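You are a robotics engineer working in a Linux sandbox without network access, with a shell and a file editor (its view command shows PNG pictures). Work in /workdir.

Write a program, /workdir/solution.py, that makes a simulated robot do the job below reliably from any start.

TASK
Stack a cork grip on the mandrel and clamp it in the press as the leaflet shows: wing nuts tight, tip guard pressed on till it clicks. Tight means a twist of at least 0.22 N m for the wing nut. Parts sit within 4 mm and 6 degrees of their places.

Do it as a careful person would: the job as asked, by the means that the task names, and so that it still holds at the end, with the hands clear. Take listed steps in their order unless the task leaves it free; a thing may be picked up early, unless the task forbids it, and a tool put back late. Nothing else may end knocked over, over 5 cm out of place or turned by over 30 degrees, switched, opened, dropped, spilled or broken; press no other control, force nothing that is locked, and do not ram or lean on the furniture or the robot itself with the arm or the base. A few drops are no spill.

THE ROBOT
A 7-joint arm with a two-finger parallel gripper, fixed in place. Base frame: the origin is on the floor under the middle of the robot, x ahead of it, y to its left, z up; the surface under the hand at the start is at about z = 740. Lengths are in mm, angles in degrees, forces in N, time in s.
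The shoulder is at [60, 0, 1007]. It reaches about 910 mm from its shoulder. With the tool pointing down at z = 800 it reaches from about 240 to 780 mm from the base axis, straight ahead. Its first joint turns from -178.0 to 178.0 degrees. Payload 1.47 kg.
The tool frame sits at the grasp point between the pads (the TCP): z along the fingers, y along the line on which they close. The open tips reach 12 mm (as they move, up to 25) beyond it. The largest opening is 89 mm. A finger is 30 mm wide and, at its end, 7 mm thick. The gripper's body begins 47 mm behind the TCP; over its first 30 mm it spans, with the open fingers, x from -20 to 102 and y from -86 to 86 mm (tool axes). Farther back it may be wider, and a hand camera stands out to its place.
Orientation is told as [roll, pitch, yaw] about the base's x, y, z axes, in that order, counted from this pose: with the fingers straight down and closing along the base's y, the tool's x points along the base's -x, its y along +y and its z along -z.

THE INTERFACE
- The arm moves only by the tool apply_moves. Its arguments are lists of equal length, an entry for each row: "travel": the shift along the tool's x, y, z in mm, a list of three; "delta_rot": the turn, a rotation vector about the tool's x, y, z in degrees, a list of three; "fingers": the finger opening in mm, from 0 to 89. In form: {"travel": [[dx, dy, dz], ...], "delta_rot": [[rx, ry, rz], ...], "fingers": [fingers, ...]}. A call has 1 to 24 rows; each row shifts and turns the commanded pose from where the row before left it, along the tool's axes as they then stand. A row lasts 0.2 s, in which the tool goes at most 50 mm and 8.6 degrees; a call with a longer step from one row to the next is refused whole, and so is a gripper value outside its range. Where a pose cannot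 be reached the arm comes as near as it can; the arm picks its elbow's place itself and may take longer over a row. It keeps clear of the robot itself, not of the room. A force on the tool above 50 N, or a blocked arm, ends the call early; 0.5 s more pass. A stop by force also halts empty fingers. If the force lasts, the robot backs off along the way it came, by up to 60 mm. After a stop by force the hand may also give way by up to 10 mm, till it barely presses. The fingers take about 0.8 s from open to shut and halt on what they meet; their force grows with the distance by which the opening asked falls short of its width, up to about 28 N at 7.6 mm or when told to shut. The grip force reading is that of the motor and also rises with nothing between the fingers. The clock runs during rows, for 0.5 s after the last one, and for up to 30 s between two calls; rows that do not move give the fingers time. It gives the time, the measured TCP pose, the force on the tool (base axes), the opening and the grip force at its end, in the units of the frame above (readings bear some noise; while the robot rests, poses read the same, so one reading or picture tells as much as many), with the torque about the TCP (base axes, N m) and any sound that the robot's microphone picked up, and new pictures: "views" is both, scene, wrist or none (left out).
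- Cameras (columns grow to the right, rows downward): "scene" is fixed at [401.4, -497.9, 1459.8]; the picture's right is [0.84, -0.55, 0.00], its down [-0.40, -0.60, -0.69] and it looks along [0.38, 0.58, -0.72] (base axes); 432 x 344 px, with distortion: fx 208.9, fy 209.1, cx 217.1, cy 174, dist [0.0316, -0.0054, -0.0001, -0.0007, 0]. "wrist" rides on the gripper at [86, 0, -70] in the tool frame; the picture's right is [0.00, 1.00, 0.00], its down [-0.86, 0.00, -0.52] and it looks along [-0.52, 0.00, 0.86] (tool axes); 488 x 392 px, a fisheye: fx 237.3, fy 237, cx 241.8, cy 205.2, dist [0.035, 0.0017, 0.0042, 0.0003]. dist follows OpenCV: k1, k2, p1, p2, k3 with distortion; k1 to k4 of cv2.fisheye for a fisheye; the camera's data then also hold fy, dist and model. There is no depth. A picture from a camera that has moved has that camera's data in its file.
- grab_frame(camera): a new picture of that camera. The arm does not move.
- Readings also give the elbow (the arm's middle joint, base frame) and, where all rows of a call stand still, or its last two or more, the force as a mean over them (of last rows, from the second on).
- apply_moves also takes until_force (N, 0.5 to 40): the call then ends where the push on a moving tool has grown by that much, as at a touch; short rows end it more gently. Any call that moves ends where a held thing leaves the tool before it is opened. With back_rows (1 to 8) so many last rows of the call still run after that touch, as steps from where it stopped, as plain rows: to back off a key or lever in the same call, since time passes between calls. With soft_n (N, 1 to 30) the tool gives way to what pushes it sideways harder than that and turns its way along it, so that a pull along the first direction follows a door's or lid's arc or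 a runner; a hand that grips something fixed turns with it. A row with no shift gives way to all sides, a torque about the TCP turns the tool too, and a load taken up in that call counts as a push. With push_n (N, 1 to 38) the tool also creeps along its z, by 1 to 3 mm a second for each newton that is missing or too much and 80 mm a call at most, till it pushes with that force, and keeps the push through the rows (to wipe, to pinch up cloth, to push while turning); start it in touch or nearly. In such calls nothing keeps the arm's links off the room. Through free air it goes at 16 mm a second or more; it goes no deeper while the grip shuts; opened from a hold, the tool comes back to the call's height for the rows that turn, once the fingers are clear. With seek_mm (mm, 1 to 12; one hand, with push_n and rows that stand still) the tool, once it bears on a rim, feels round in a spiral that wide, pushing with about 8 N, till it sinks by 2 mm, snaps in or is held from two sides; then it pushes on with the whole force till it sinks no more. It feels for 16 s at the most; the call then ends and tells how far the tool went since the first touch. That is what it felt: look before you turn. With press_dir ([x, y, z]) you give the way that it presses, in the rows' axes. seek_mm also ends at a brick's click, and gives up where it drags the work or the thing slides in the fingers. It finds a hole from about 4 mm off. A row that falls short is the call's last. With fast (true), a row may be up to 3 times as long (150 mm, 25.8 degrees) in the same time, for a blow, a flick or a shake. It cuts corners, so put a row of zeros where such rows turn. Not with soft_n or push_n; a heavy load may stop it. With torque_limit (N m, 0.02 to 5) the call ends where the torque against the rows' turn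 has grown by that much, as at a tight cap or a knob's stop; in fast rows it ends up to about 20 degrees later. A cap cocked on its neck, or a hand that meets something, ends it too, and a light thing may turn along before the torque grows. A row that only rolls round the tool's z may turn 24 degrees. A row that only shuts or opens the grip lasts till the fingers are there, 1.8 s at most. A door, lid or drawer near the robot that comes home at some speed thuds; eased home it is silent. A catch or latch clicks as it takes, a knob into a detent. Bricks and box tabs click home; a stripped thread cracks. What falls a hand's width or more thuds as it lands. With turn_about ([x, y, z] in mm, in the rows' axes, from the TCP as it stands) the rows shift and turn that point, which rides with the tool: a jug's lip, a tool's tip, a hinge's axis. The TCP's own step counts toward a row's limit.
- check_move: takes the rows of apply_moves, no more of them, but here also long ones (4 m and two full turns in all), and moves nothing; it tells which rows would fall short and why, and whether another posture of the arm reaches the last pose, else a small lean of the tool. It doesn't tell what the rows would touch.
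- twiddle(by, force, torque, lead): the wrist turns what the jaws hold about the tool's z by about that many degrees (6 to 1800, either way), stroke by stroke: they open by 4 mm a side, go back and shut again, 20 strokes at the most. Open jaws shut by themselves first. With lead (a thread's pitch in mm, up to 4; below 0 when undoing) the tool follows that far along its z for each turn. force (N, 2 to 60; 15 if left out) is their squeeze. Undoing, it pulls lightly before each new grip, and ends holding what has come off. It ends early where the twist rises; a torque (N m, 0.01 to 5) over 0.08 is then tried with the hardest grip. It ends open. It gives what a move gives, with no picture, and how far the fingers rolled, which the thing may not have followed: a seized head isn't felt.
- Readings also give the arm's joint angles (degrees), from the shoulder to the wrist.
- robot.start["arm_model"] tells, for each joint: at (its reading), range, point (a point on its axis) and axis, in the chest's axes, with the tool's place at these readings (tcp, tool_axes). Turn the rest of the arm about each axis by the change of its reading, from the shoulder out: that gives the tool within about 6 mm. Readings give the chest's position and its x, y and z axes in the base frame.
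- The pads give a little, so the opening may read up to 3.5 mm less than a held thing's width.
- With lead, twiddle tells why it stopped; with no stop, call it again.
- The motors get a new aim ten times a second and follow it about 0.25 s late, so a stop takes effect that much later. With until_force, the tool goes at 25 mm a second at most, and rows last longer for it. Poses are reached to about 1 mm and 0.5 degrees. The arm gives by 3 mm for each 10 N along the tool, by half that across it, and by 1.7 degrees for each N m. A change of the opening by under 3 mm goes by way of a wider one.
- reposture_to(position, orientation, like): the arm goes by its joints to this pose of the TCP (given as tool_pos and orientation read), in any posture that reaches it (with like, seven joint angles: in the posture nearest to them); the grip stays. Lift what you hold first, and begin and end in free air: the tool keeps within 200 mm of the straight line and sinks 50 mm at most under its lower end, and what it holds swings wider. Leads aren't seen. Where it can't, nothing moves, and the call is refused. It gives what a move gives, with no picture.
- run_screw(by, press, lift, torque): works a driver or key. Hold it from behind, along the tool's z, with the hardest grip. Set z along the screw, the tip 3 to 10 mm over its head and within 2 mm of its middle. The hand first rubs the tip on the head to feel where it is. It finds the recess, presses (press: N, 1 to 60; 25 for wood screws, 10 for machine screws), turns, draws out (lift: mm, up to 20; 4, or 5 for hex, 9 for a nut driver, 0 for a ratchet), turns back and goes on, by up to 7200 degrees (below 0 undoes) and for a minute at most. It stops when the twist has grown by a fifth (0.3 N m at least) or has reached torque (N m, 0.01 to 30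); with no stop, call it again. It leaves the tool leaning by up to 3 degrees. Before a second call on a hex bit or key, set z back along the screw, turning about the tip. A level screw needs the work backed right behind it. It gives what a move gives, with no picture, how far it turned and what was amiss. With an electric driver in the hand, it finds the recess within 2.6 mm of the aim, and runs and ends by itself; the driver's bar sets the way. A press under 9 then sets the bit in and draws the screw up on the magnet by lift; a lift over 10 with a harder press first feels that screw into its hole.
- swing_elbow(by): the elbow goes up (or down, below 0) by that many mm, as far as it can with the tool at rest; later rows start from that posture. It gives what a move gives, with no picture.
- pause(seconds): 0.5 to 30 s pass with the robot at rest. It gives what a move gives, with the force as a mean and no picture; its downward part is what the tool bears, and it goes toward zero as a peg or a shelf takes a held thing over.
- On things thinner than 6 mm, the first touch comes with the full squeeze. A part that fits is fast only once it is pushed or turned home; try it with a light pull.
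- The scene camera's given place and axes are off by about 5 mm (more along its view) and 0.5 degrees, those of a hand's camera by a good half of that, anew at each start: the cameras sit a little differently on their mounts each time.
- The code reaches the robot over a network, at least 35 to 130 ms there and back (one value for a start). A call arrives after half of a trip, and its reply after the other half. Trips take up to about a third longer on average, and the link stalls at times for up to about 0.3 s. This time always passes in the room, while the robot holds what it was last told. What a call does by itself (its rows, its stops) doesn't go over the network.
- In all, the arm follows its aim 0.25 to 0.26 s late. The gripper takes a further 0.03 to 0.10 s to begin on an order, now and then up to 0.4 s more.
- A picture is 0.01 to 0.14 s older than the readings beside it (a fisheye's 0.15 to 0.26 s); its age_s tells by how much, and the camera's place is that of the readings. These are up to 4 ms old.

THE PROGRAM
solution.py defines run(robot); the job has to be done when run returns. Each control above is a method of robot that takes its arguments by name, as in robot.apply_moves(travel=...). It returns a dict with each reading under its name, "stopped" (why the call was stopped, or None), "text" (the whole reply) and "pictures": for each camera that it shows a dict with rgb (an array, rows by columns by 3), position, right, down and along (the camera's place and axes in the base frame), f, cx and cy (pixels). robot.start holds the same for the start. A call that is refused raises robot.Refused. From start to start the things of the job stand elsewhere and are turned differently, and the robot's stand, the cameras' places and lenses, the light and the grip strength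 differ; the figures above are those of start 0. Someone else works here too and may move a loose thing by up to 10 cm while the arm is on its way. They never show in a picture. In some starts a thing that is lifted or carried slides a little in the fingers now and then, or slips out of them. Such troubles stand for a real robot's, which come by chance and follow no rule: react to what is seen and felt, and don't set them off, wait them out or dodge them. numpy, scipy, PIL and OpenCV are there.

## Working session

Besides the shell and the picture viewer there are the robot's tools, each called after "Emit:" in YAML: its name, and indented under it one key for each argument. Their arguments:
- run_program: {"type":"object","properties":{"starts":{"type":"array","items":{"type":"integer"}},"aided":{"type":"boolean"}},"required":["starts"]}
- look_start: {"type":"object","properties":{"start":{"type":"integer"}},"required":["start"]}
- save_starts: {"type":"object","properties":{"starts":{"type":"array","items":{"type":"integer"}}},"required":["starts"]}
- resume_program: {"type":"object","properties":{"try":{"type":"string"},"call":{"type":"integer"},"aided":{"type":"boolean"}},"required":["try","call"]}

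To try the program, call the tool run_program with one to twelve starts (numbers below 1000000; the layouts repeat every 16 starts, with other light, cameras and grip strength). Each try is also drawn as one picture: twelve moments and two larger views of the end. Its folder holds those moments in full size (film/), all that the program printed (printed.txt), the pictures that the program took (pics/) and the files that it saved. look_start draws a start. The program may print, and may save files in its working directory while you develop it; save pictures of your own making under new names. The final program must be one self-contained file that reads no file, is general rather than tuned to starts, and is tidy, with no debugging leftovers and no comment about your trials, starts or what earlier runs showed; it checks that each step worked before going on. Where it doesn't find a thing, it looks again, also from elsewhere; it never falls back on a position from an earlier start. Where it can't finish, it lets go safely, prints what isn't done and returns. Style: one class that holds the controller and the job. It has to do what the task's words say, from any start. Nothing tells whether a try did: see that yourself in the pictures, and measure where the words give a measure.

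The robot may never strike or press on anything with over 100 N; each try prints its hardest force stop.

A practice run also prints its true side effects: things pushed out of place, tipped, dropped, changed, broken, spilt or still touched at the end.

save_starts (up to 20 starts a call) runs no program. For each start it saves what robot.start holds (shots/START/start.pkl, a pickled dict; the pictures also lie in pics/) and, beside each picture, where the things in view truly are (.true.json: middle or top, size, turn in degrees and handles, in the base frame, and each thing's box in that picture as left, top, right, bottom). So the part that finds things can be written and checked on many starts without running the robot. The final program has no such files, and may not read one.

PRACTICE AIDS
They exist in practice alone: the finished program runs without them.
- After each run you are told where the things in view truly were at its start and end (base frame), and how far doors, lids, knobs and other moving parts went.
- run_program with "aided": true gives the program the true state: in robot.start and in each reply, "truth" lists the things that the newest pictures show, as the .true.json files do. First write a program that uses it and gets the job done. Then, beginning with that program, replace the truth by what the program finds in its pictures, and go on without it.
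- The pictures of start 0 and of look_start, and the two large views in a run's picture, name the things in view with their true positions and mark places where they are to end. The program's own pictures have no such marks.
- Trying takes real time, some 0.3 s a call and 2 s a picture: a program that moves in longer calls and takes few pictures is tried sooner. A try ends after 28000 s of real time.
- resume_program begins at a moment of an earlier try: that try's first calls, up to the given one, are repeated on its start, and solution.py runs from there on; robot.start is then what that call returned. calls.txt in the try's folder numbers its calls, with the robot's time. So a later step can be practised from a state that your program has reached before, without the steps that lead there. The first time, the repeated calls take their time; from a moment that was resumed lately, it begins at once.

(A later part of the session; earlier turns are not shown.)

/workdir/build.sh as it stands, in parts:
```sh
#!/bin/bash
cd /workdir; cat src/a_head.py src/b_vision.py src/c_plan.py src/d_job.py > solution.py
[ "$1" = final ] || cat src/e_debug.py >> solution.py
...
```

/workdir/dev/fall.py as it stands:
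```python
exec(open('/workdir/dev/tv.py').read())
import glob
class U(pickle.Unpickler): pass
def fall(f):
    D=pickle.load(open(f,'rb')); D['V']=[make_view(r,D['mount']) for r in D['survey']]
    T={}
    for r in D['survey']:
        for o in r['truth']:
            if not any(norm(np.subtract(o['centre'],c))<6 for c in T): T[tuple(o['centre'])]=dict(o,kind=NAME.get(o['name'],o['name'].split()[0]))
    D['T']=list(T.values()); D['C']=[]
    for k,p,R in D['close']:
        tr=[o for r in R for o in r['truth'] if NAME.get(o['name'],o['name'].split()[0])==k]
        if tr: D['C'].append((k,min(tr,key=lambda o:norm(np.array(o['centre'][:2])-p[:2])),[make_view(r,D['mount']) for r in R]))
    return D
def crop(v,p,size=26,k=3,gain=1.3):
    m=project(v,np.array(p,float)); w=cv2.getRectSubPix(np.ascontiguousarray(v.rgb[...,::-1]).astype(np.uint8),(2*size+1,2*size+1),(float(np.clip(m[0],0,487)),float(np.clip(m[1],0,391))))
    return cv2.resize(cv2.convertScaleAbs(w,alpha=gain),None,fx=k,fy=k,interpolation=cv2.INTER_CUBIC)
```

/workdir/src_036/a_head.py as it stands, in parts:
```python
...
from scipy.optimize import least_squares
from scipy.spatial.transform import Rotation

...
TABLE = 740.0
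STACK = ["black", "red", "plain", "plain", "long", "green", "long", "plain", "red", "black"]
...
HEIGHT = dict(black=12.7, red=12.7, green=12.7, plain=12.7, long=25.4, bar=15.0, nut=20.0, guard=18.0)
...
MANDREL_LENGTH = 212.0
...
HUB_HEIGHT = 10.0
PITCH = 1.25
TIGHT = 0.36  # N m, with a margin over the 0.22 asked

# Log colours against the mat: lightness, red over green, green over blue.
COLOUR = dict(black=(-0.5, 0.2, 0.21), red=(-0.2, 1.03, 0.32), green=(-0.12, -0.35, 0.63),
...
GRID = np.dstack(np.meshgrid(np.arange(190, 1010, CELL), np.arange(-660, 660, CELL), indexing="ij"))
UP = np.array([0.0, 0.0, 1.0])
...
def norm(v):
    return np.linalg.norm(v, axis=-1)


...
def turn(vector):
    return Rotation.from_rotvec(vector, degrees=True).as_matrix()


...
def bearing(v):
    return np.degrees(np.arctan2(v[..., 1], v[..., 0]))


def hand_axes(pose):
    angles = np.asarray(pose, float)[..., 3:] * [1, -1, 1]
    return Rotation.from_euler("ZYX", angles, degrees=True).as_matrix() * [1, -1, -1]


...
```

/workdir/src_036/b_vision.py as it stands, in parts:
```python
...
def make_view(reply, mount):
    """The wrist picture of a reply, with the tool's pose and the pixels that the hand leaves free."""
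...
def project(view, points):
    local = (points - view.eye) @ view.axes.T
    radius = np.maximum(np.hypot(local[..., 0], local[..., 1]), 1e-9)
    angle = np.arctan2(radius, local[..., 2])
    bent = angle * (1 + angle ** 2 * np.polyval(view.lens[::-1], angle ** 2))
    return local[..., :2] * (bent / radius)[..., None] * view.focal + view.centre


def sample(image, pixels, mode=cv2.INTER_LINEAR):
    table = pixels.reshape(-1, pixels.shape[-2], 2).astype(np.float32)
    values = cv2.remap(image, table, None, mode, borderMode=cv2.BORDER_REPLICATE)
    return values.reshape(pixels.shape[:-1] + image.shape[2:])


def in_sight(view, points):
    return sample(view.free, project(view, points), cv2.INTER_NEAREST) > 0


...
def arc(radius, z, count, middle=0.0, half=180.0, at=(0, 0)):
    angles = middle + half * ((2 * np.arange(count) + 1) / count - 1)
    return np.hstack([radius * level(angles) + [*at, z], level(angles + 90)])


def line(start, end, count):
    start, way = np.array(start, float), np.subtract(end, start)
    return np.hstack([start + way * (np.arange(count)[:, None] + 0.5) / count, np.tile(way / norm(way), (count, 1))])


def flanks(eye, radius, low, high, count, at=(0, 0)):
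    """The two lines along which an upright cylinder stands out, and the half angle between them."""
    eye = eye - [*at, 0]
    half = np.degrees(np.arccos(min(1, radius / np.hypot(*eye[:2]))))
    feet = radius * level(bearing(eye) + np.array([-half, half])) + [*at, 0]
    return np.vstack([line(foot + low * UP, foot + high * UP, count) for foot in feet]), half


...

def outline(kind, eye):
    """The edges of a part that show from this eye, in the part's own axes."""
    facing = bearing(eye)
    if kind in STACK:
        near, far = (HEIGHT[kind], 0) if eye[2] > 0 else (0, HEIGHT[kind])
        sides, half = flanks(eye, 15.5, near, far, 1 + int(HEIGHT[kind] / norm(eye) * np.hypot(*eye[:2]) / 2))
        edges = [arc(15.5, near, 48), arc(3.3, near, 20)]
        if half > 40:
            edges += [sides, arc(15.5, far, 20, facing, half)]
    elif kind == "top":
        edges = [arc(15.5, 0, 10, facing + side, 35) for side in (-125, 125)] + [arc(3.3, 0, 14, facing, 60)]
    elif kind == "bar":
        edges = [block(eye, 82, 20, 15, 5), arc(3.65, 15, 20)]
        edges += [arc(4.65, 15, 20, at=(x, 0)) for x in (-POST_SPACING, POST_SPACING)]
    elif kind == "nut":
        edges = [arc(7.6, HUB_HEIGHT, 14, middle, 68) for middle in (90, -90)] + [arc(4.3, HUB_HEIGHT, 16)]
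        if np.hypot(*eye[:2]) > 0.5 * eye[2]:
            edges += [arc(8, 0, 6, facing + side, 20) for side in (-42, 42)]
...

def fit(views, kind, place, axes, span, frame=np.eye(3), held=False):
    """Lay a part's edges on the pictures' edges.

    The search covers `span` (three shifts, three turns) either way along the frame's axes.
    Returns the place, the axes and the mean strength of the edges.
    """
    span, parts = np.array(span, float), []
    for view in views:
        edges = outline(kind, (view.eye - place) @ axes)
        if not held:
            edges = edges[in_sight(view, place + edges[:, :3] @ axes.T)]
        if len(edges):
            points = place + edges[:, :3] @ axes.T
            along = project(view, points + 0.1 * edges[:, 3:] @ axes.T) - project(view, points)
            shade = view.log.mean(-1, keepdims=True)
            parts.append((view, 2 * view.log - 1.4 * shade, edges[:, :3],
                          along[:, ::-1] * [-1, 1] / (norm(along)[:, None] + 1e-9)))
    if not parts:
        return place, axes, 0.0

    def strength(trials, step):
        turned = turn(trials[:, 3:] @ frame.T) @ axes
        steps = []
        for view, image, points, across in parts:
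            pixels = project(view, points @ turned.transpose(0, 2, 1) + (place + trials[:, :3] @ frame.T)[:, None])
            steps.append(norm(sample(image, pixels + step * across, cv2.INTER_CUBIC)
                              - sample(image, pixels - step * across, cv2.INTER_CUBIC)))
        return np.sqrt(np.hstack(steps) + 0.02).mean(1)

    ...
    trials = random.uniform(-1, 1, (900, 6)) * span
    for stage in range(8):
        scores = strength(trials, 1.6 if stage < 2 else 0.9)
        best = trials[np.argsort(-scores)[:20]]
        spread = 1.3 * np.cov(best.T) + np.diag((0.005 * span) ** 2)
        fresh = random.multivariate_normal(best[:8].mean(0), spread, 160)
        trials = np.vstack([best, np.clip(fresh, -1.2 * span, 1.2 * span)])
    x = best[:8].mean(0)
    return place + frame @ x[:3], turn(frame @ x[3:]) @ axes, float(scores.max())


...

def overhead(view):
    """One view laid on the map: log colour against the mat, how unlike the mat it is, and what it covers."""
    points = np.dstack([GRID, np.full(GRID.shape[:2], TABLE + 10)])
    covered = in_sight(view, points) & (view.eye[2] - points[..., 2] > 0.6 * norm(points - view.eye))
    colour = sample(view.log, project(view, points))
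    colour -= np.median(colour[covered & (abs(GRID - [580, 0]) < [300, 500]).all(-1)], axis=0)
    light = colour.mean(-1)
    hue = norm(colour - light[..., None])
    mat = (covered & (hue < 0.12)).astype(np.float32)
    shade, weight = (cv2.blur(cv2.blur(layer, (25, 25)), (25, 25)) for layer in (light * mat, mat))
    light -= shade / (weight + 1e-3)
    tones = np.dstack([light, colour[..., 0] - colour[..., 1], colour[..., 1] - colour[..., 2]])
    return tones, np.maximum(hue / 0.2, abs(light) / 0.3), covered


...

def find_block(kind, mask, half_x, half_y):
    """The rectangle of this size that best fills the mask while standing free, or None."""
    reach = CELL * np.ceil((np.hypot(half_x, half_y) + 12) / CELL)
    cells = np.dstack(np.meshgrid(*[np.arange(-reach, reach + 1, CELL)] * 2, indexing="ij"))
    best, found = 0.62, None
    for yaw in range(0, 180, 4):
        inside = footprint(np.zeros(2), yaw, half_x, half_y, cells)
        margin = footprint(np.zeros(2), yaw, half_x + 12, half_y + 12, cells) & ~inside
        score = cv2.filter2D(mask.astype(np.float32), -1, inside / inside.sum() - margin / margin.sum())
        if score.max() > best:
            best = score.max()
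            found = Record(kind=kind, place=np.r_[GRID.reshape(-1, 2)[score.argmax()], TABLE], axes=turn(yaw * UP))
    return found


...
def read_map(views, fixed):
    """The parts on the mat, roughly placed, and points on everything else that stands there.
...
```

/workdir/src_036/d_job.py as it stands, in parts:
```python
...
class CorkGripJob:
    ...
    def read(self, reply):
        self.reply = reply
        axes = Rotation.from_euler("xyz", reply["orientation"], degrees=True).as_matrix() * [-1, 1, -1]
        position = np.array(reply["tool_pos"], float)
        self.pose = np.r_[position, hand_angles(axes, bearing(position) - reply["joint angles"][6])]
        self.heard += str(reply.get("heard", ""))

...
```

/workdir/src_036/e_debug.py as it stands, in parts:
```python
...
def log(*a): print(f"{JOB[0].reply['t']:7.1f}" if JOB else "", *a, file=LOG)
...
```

View /tmp/a.png

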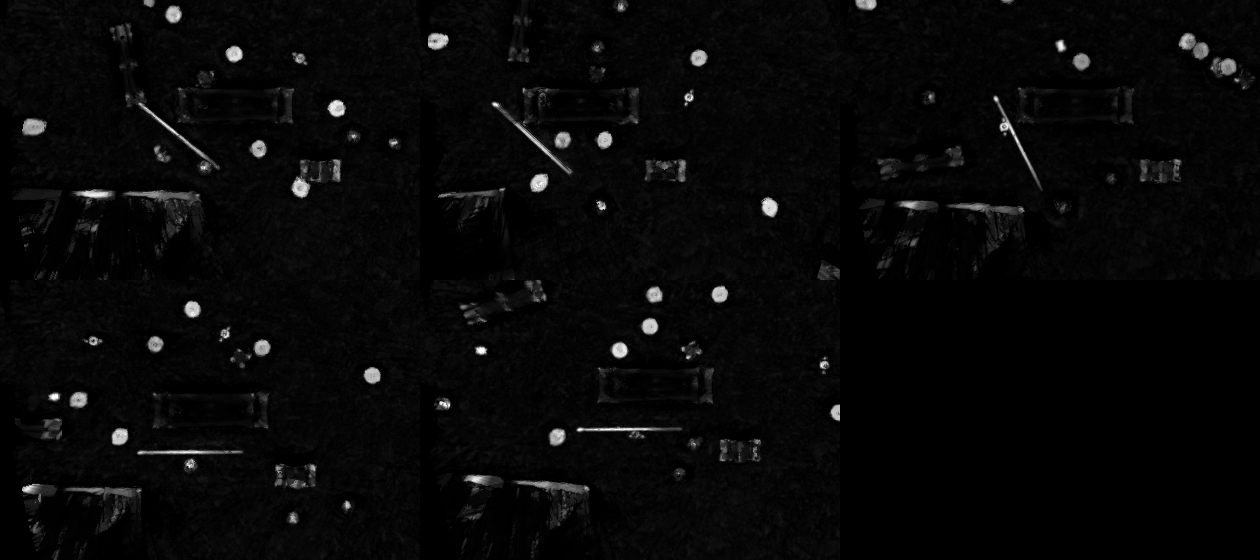

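```bash
cd /workdir && python3 - <<'P'
import re
a=open('src/a_head.py').read()
a=a.replace('''PITCH = 1.25
''','''WING = [(7, 3), (13.5, 5), (19.5, 13.5), (19, 18.5), (14.5, 20), (9.5, 15), (6.5, 10)]
PITCH = 1.25
''')
a=a.replace('''# Log colours against''','''# Each round part as a cylinder (radius, length, bores at the foot and the top), and the angles at which it can lie.
BODY = {kind: (15.6, HEIGHT[kind], (3.3, 3.3)) for kind in STACK}
BODY |= dict(nut=(7.8, HUB_HEIGHT, (4.2, 4.2)), guard=(7.8, 18.0, (3.6, 0)), mandrel=(3.0, MANDREL_LENGTH, (0, 0)))
RESTS = dict.fromkeys(STACK, (90,)) | dict(nut=(90, 120), guard=(90, 180))

# Log colours against''')
a=a.replace('''def hand_axes(pose):''','''def tipped(axes):
    """How far a part with these axes leans from upright."""
    return np.degrees(np.arccos(np.clip(axes[2, 2], -1, 1)))


def lying(kind, point, azimuth, angle):
    """The pose of a part that rests over this point, its top leaning by the angle towards the azimuth."""
    radius, length, _ = BODY[kind]
    axes = turn(azimuth * UP) @ turn([0, angle, 0]) @ turn(90 * UP)
    height = radius * np.sin(np.radians(angle)) + length / 2 * abs(axes[2, 2])
    return point + height * UP - length / 2 * axes[:, 2], axes


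def hand_axes(pose):''')
open('src/a_head.py','w').write(a)
b=open('src/b_vision.py').read()
b=b.replace('''def outline(kind, eye):
    """The edges of a part that show from this eye, in the part's own axes."""
    facing = bearing(eye)
    if kind in STACK:
        near, far = (HEIGHT[kind], 0) if eye[2] > 0 else (0, HEIGHT[kind])
        sides, half = flanks(eye, 15.5, near, far, 1 + int(HEIGHT[kind] / norm(eye) * np.hypot(*eye[:2]) / 2))
        edges = [arc(15.5, near, 48), arc(3.3, near, 20)]
        if half > 40:
            edges += [sides, arc(15.5, far, 20, facing, half)]
''','''def all_round(kind, eye):
    """The edges of a round part that show from this eye, whichever way up it is."""
    radius, length, bores = BODY[kind]
    sides, half = flanks(eye, radius, 0, length, 1 + int(length / norm(eye) * np.hypot(*eye[:2]) / 2))
    edges = [sides] if half > 40 else []
    for z, bore, rise in zip((0, length), bores, (-eye[2], eye[2] - length)):
        if rise > 0.15 * norm(eye):
            edges += [arc(radius, z, int(3.1 * radius)), arc(bore, z, 20 if bore else 0)]
        elif half > 40:
            edges.append(arc(radius, z, int(1.3 * radius), bearing(eye), half))
    if kind == "nut":
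        for side in (-1, 1):
            corners = [(side * x, 1.6 * np.sign(eye[1]) * np.sign((x - 11) * side * -eye[0] + (13 - z) * eye[2]), z)
                       for x, z in WING]
            edges += [line(start, end, 3) for start, end in zip(corners, corners[1:])]
    return np.vstack(edges)


def outline(kind, eye):
    """The edges of an upright part that show from this eye, in the part's own axes."""
    facing = bearing(eye)
    if kind in STACK:
        edges = [all_round(kind, eye)]
''')
b=b.replace('''def fit(views, kind, place, axes, span, frame=np.eye(3), held=False):''','''def fit(views, kind, place, axes, span, frame=np.eye(3), held=False, model=outline):''')
b=b.replace('''    span, parts = np.array(span, float), []
    for view in views:
        edges = outline(kind, (view.eye - place) @ axes)
''','''    span, parts, pivot = np.array(span, float), [], UP * (BODY[kind][1] / 2 if kind in BODY else 0)
    middle = place + axes @ pivot
    for view in views:
        edges = model(kind, (view.eye - place) @ axes)
''')
b=b.replace("1.4 * shade, edges[:, :3],","1.4 * shade, edges[:, :3] - pivot,")
b=b.replace("+ (place + trials[:, :3] @ frame.T)[:, None])","+ (middle + trials[:, :3] @ frame.T)[:, None])")
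b=b.replace('''    return place + frame @ x[:3], turn(frame @ x[3:]) @ axes, float(scores.max())
''','''    axes = turn(frame @ x[3:]) @ axes
    return middle + frame @ x[:3] - axes @ pivot, axes, float(scores.max())
''')
b=b.replace("    for yaw in range(0, 180, 4):","    for yaw in range(0, 180, 4 if half_y > 10 else 1):")
b+='''

# ---------------------------------------------------------------- fallen parts

def find_rod(views, others):
    """The mandrel if it lies on the mat or across low things, else None: a thin bright line with an orange end."""
    ridges = [cv2.morphologyEx(view.log[..., 0], cv2.MORPH_TOPHAT, np.ones((9, 9))) for view in views]
    thin = np.zeros(GRID.shape[:2], bool)
    for height in (3, 8, 14, 21, 29):
        points = np.dstack([GRID, np.full(GRID.shape[:2], TABLE + height)])
        covered = np.array([covers(view, points) for view in views])
        bright = np.array([sample(ridge, project(view, points)) > 0.12 for view, ridge in zip(views, ridges)])
        thin |= (bright & covered).sum(0) > np.maximum(0.66 * covered.sum(0), 1)
    rod = find_block("mandrel", thin & (KDTree(others[:, :2]).query(GRID)[0] > 15), MANDREL_LENGTH / 2, 2.2, 0.45)
    if not rod:
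        return None
    views = sorted(views, key=lambda view: norm((view.eye - rod.place)[:2]))[:5]
    fits = [fit(views, "mandrel", *lying("mandrel", rod.place + height * UP, bearing(rod.axes[:, 0]), 90),
                [14, 2, 5, 0, 2 + height / 2.5, 1], rod.axes, model=all_round) for height in (2, 10, 18)]
    rod.place, rod.axes, rod.strength = max(fits, key=lambda found: found[2])
    ends = rod.place + np.array([5, MANDREL_LENGTH - 5])[:, None] * rod.axes[:, 2]
    foot, top = np.median([sample(view.log, project(view, ends)) @ [1, 0, -1] for view in views], axis=0)
    if foot > top:
        rod.place, rod.axes = rod.place + MANDREL_LENGTH * rod.axes[:, 2], rod.axes * [-1, 1, -1]
    rod.dbg = foot, top
    return rod if abs(top - foot) > 0.2 else None


def find_posture(views, point, postures):
    """Which of these (kind, angle) postures the near views show over the point; returns the part."""
    found = []
    for kind, angle in postures:
        turns = 8 if angle % 180 else 4 if kind == "nut" else 1
        for azimuth in range(0, 45 * (min(turns, 4) if kind in STACK else turns), 45):
            place, axes, strength = fit(views, kind, *lying(kind, point, azimuth, angle),
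                                        [6, 6, 0, 0, 0, 25 * (turns > 1)], model=all_round)
            found.append(Record(kind=kind, place=place, axes=axes, strength=strength))
    find_posture.all = found
    return max(found, key=lambda part: part.strength)
'''
b=b.replace('''def overhead(view):''','''def covers(view, points):
    """Which of these points the view shows, and steeply enough."""
    return in_sight(view, points) & (view.eye[2] - points[..., 2] > 0.6 * norm(points - view.eye))


def overhead(view):''')
b=b.replace("    covered = in_sight(view, points) & (view.eye[2] - points[..., 2] > 0.6 * norm(points - view.eye))\n    colour","    covered = covers(view, points)\n    colour")
b=b.replace("def find_block(kind, mask, half_x, half_y):","def find_block(kind, mask, half_x, half_y, least=0.62):").replace("best, found = 0.62, None","best, found = least, None")
open('src/b_vision.py','w').write(b)
a=open('src/a_head.py').read().replace("from scipy.spatial.transform","from scipy.spatial import KDTree\nfrom scipy.spatial.transform"); open('src/a_head.py','w').write(a)
P
nproc; cat > dev/t1.py <<'P'
exec(open('/workdir/dev/fall.py').read())
from multiprocessing import Pool
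cv2.setNumThreads(1)
def rod(f):
    D=fall(f); t=time.time(); parts,others=read_map(D['V'],D['fixed']); r=find_rod(D['V'],others); o=[o for o in D['T'] if o['kind']=='mandrel'][0]
    r0=find_rod([make_view(x,D['mount']) for x in D['first']],others)
    return f[-17:-9],round(time.time()-t,1),r and (r.place+106*r.axes[:,2]-o['centre'],round(tipped(r.axes),1),o['tilt'],round(bearing(r.axes[:,2])),round(r.strength,2),np.round(r.dbg,2)),r0
def post(a):
    f,i=a; k,o,V=fall(f)['C'][i]; t=time.time()
    if k=='mandrel': return ''
    P=[(q,a) for q in ({'long':['plain','long']}.get(k,['nut','guard','plain'])) for a in (0,*RESTS[q]) if not (k!='long' and q=='plain' and a==0)]
    p=find_posture(V,np.r_[np.array(o['centre'][:2])+[2,-2.5],TABLE],P); B={}
    for q in find_posture.all: key=(q.kind,round(tipped(q.axes))); B.setdefault(key,[]).append(q.strength)
    return f"{f[-16:-9]} {k} {o['tilt']} n{len(V)} -> {p.kind} {tipped(p.axes):.0f} az {bearing(p.axes[:,2]):.0f} d {p.place+p.axes[:,2]*HEIGHT[p.kind]/2-o['centre']} | "+' '.join(f'{a[:2]}{b}:{max(s):.2f}' for (a,b),s in B.items())+f' {time.time()-t:.0f}s'
F=sorted(glob.glob(f'/workdir/runs/{sys.argv[2] if len(sys.argv)>2 else "037"}_*/fall.pkl'))
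with Pool(4) as pool:
    if 'r' in sys.argv[1]:
        for r in pool.map(rod,F): print(*r)
    if 'p' in sys.argv[1]:
        for r in sorted(pool.map(post,[(f,i) for f in F for i in range(len(fall(f)['C']))]),key=lambda r:r[8:]):
            if r: print(r)
P
OMP_NUM_THREADS=1 python3 dev/t1.py rp
```

```text
2
7_start0 25.1 (array([ 0.6 , -0.06,  1.35]), np.float64(85.3), 86, -129, 0.73, array([0.85, 0.26])) None
_start10 25.5 (array([0.58, 0.6 , 1.98]), np.float64(90.2), 90, -133, 0.7, array([0.76, 0.22])) None
7_start2 24.6 (array([-0.22, -0.2 ,  1.32]), np.float64(90.4), 90, -153, 0.66, array([0.71, 0.21])) None
7_start3 25.1 (array([ 0.91, -0.12,  0.79]), np.float64(89.9), 90, -90, 0.67, array([0.61, 0.3 ])) None
7_start6 11.6 (array([0.51, 0.88, 1.34]), np.float64(89.4), 90, -89, 0.72, array([0.77, 0.26])) None
_start0 guard 0 n4 -> guard 0 az 0 d [ 0.13 -0.27  0.  ] | nu0:0.57 nu90:0.56 nu120:0.57 gu0:0.93 gu90:0.71 gu180:0.77 pl90:0.47 8s
_start3 guard 0 n4 -> guard 0 az 0 d [ 0.47 -0.89  0.  ] | nu0:0.56 nu90:0.57 nu120:0.57 gu0:0.88 gu90:0.72 gu180:0.72 pl90:0.57 7s
_start2 guard 0 n4 -> guard 0 az 0 d [-0.02 -0.06  0.  ] | nu0:0.55 nu90:0.54 nu120:0.55 gu0:0.89 gu90:0.70 gu180:0.75 pl90:0.48 8s
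_start6 guard 0 n4 -> guard 0 az 0 d [-0.25  0.25  0.  ] | nu0:0.56 nu90:0.57 nu120:0.57 gu0:0.91 gu90:0.73 gu180:0.75 pl90:0.50 6s
_start6 guard 0 n4 -> guard 0 az 0 d [-0.35  0.11  0.  ] | nu0:0.56 nu90:0.57 nu120:0.57 gu0:0.91 gu90:0.71 gu180:0.74 pl90:0.50 3s
_start3 guard 0 n4 -> guard 0 az 0 d [0.51 0.02 0.  ] | nu0:0.57 nu90:0.58 nu120:0.56 gu0:0.91 gu90:0.71 gu180:0.73 pl90:0.55 7s
start10 guard 0 n4 -> guard 0 az 0 d [0.54 0.13 0.  ] | nu0:0.56 nu90:0.54 nu120:0.55 gu0:0.90 gu90:0.70 gu180:0.75 pl90:0.47 8s
start10 guard 90 n4 -> guard 90 az -16 d [ 0.14  0.43 -0.2 ] | nu0:0.54 nu90:0.59 nu120:0.59 gu0:0.66 gu90:0.82 gu180:0.63 pl90:0.47 8s
_start2 guard 90 n4 -> guard 90 az 13 d [-0.16 -0.59 -0.2 ] | nu0:0.56 nu90:0.59 nu120:0.57 gu0:0.65 gu90:0.84 gu180:0.61 pl90:0.47 8s
_start0 guard 90 n4 -> guard 90 az 87 d [ 0.59  0.46 -0.2 ] | nu0:0.58 nu90:0.62 nu120:0.62 gu0:0.68 gu90:0.90 gu180:0.64 pl90:0.51 8s
start10 long 0 n4 -> long 0 az 0 d [ 0.13  0.14 -0.3 ] | pl0:0.55 pl90:0.49 lo0:0.75 lo90:0.53 3s
_start0 long 0 n4 -> long 0 az 0 d [ 0.3   0.07 -0.3 ] | pl0:0.55 pl90:0.47 lo0:0.80 lo90:0.54 3s
start10 long 0 n4 -> long 0 az 0 d [-0.11 -0.04 -0.3 ] | pl0:0.53 pl90:0.46 lo0:0.72 lo90:0.52 3s
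_start3 long 0 n4 -> long 0 az 0 d [-0.16 -0.53 -0.3 ] | pl0:0.54 pl90:0.47 lo0:0.77 lo90:0.56 3s
_start2 long 180 n4 -> long 0 az 0 d [ 0.33 -0.45 -0.3 ] | pl0:0.52 pl90:0.46 lo0:0.74 lo90:0.51 3s
_start3 long 90 n4 -> long 90 az -30 d [ 0.43  0.62 -0.4 ] | pl0:0.46 pl90:0.54 lo0:0.46 lo90:0.62 2s
_start6 long 90 n4 -> long 90 az 25 d [-0.15  0.08 -0.4 ] | pl0:0.43 pl90:0.56 lo0:0.45 lo90:0.65 2s
_start2 long 90 n4 -> long 90 az 42 d [-0.66  0.47 -0.4 ] | pl0:0.42 pl90:0.55 lo0:0.44 lo90:0.61 3s
start10 long 90 n4 -> long 90 az 80 d [ 0.03 -0.02 -0.4 ] | pl0:0.45 pl90:0.52 lo0:0.46 lo90:0.68 2s
_start0 long 90 n4 -> long 90 az 90 d [ 0.43  0.31 -0.4 ] | pl0:0.46 pl90:0.55 lo0:0.51 lo90:0.72 2s
start10 nut 0 n1 -> nut 0 az 0 d [ -2.92  -2.18 -25.  ] | nu0:0.71 nu90:0.62 nu120:0.61 gu0:0.66 gu90:0.62 gu180:0.68 pl90:0.63 2s
start10 nut 0 n4 -> nut 0 az 0 d [ 0.15 -0.06  0.  ] | nu0:0.84 nu90:0.64 nu120:0.63 gu0:0.59 gu90:0.65 gu180:0.60 pl90:0.53 8s
_start3 nut 0 n4 -> nut 0 az 0 d [ 0.25 -0.42  0.  ] | nu0:0.85 nu90:0.64 nu120:0.63 gu0:0.57 gu90:0.63 gu180:0.57 pl90:0.52 7s
_start6 nut 0 n4 -> nut 0 az 0 d [ 0.27 -0.51  0.  ] | nu0:0.84 nu90:0.66 nu120:0.66 gu0:0.59 gu90:0.66 gu180:0.60 pl90:0.50 7s
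_start3 nut 0 n4 -> nut 0 az 0 d [ 0.4  -0.51  0.  ] | nu0:0.85 nu90:0.65 nu120:0.63 gu0:0.58 gu90:0.67 gu180:0.60 pl90:0.54 7s
_start2 nut 0 n4 -> nut 0 az 0 d [ 0.41 -0.09  0.  ] | nu0:0.78 nu90:0.60 nu120:0.59 gu0:0.56 gu90:0.65 gu180:0.58 pl90:0.56 8s
_start2 nut 0 n4 -> nut 0 az 0 d [-0.37  0.63  0.  ] | nu0:0.80 nu90:0.64 nu120:0.64 gu0:0.60 gu90:0.69 gu180:0.60 pl90:0.59 8s
_start3 nut 0 n4 -> nut 0 az 0 d [0.35 0.4  0.  ] | nu0:0.85 nu90:0.64 nu120:0.65 gu0:0.58 gu90:0.68 gu180:0.60 pl90:0.53 8s
_start6 nut 0 n4 -> nut 0 az 0 d [0.49 0.48 0.  ] | nu0:0.87 nu90:0.66 nu120:0.67 gu0:0.59 gu90:0.68 gu180:0.60 pl90:0.51 3s
_start0 nut 0 n4 -> nut 0 az 0 d [0.52 0.44 0.  ] | nu0:0.88 nu90:0.64 nu120:0.65 gu0:0.59 gu90:0.69 gu180:0.60 pl90:0.52 8s
_start0 nut 120 n4 -> nut 120 az 135 d [0.4  0.67 0.75] | nu0:0.60 nu90:0.68 nu120:0.85 gu0:0.62 gu90:0.66 gu180:0.60 pl90:0.51 8s
_start2 nut 120 n4 -> nut 120 az 98 d [-0.22 -0.03  0.75] | nu0:0.56 nu90:0.62 nu120:0.74 gu0:0.55 gu90:0.64 gu180:0.57 pl90:0.53 8s
_start6 nut 36 n4 -> nut 0 az 0 d [-2.  -2.4 -3. ] | nu0:0.67 nu90:0.62 nu120:0.65 gu0:0.61 gu90:0.66 gu180:0.63 pl90:0.55 5s
```

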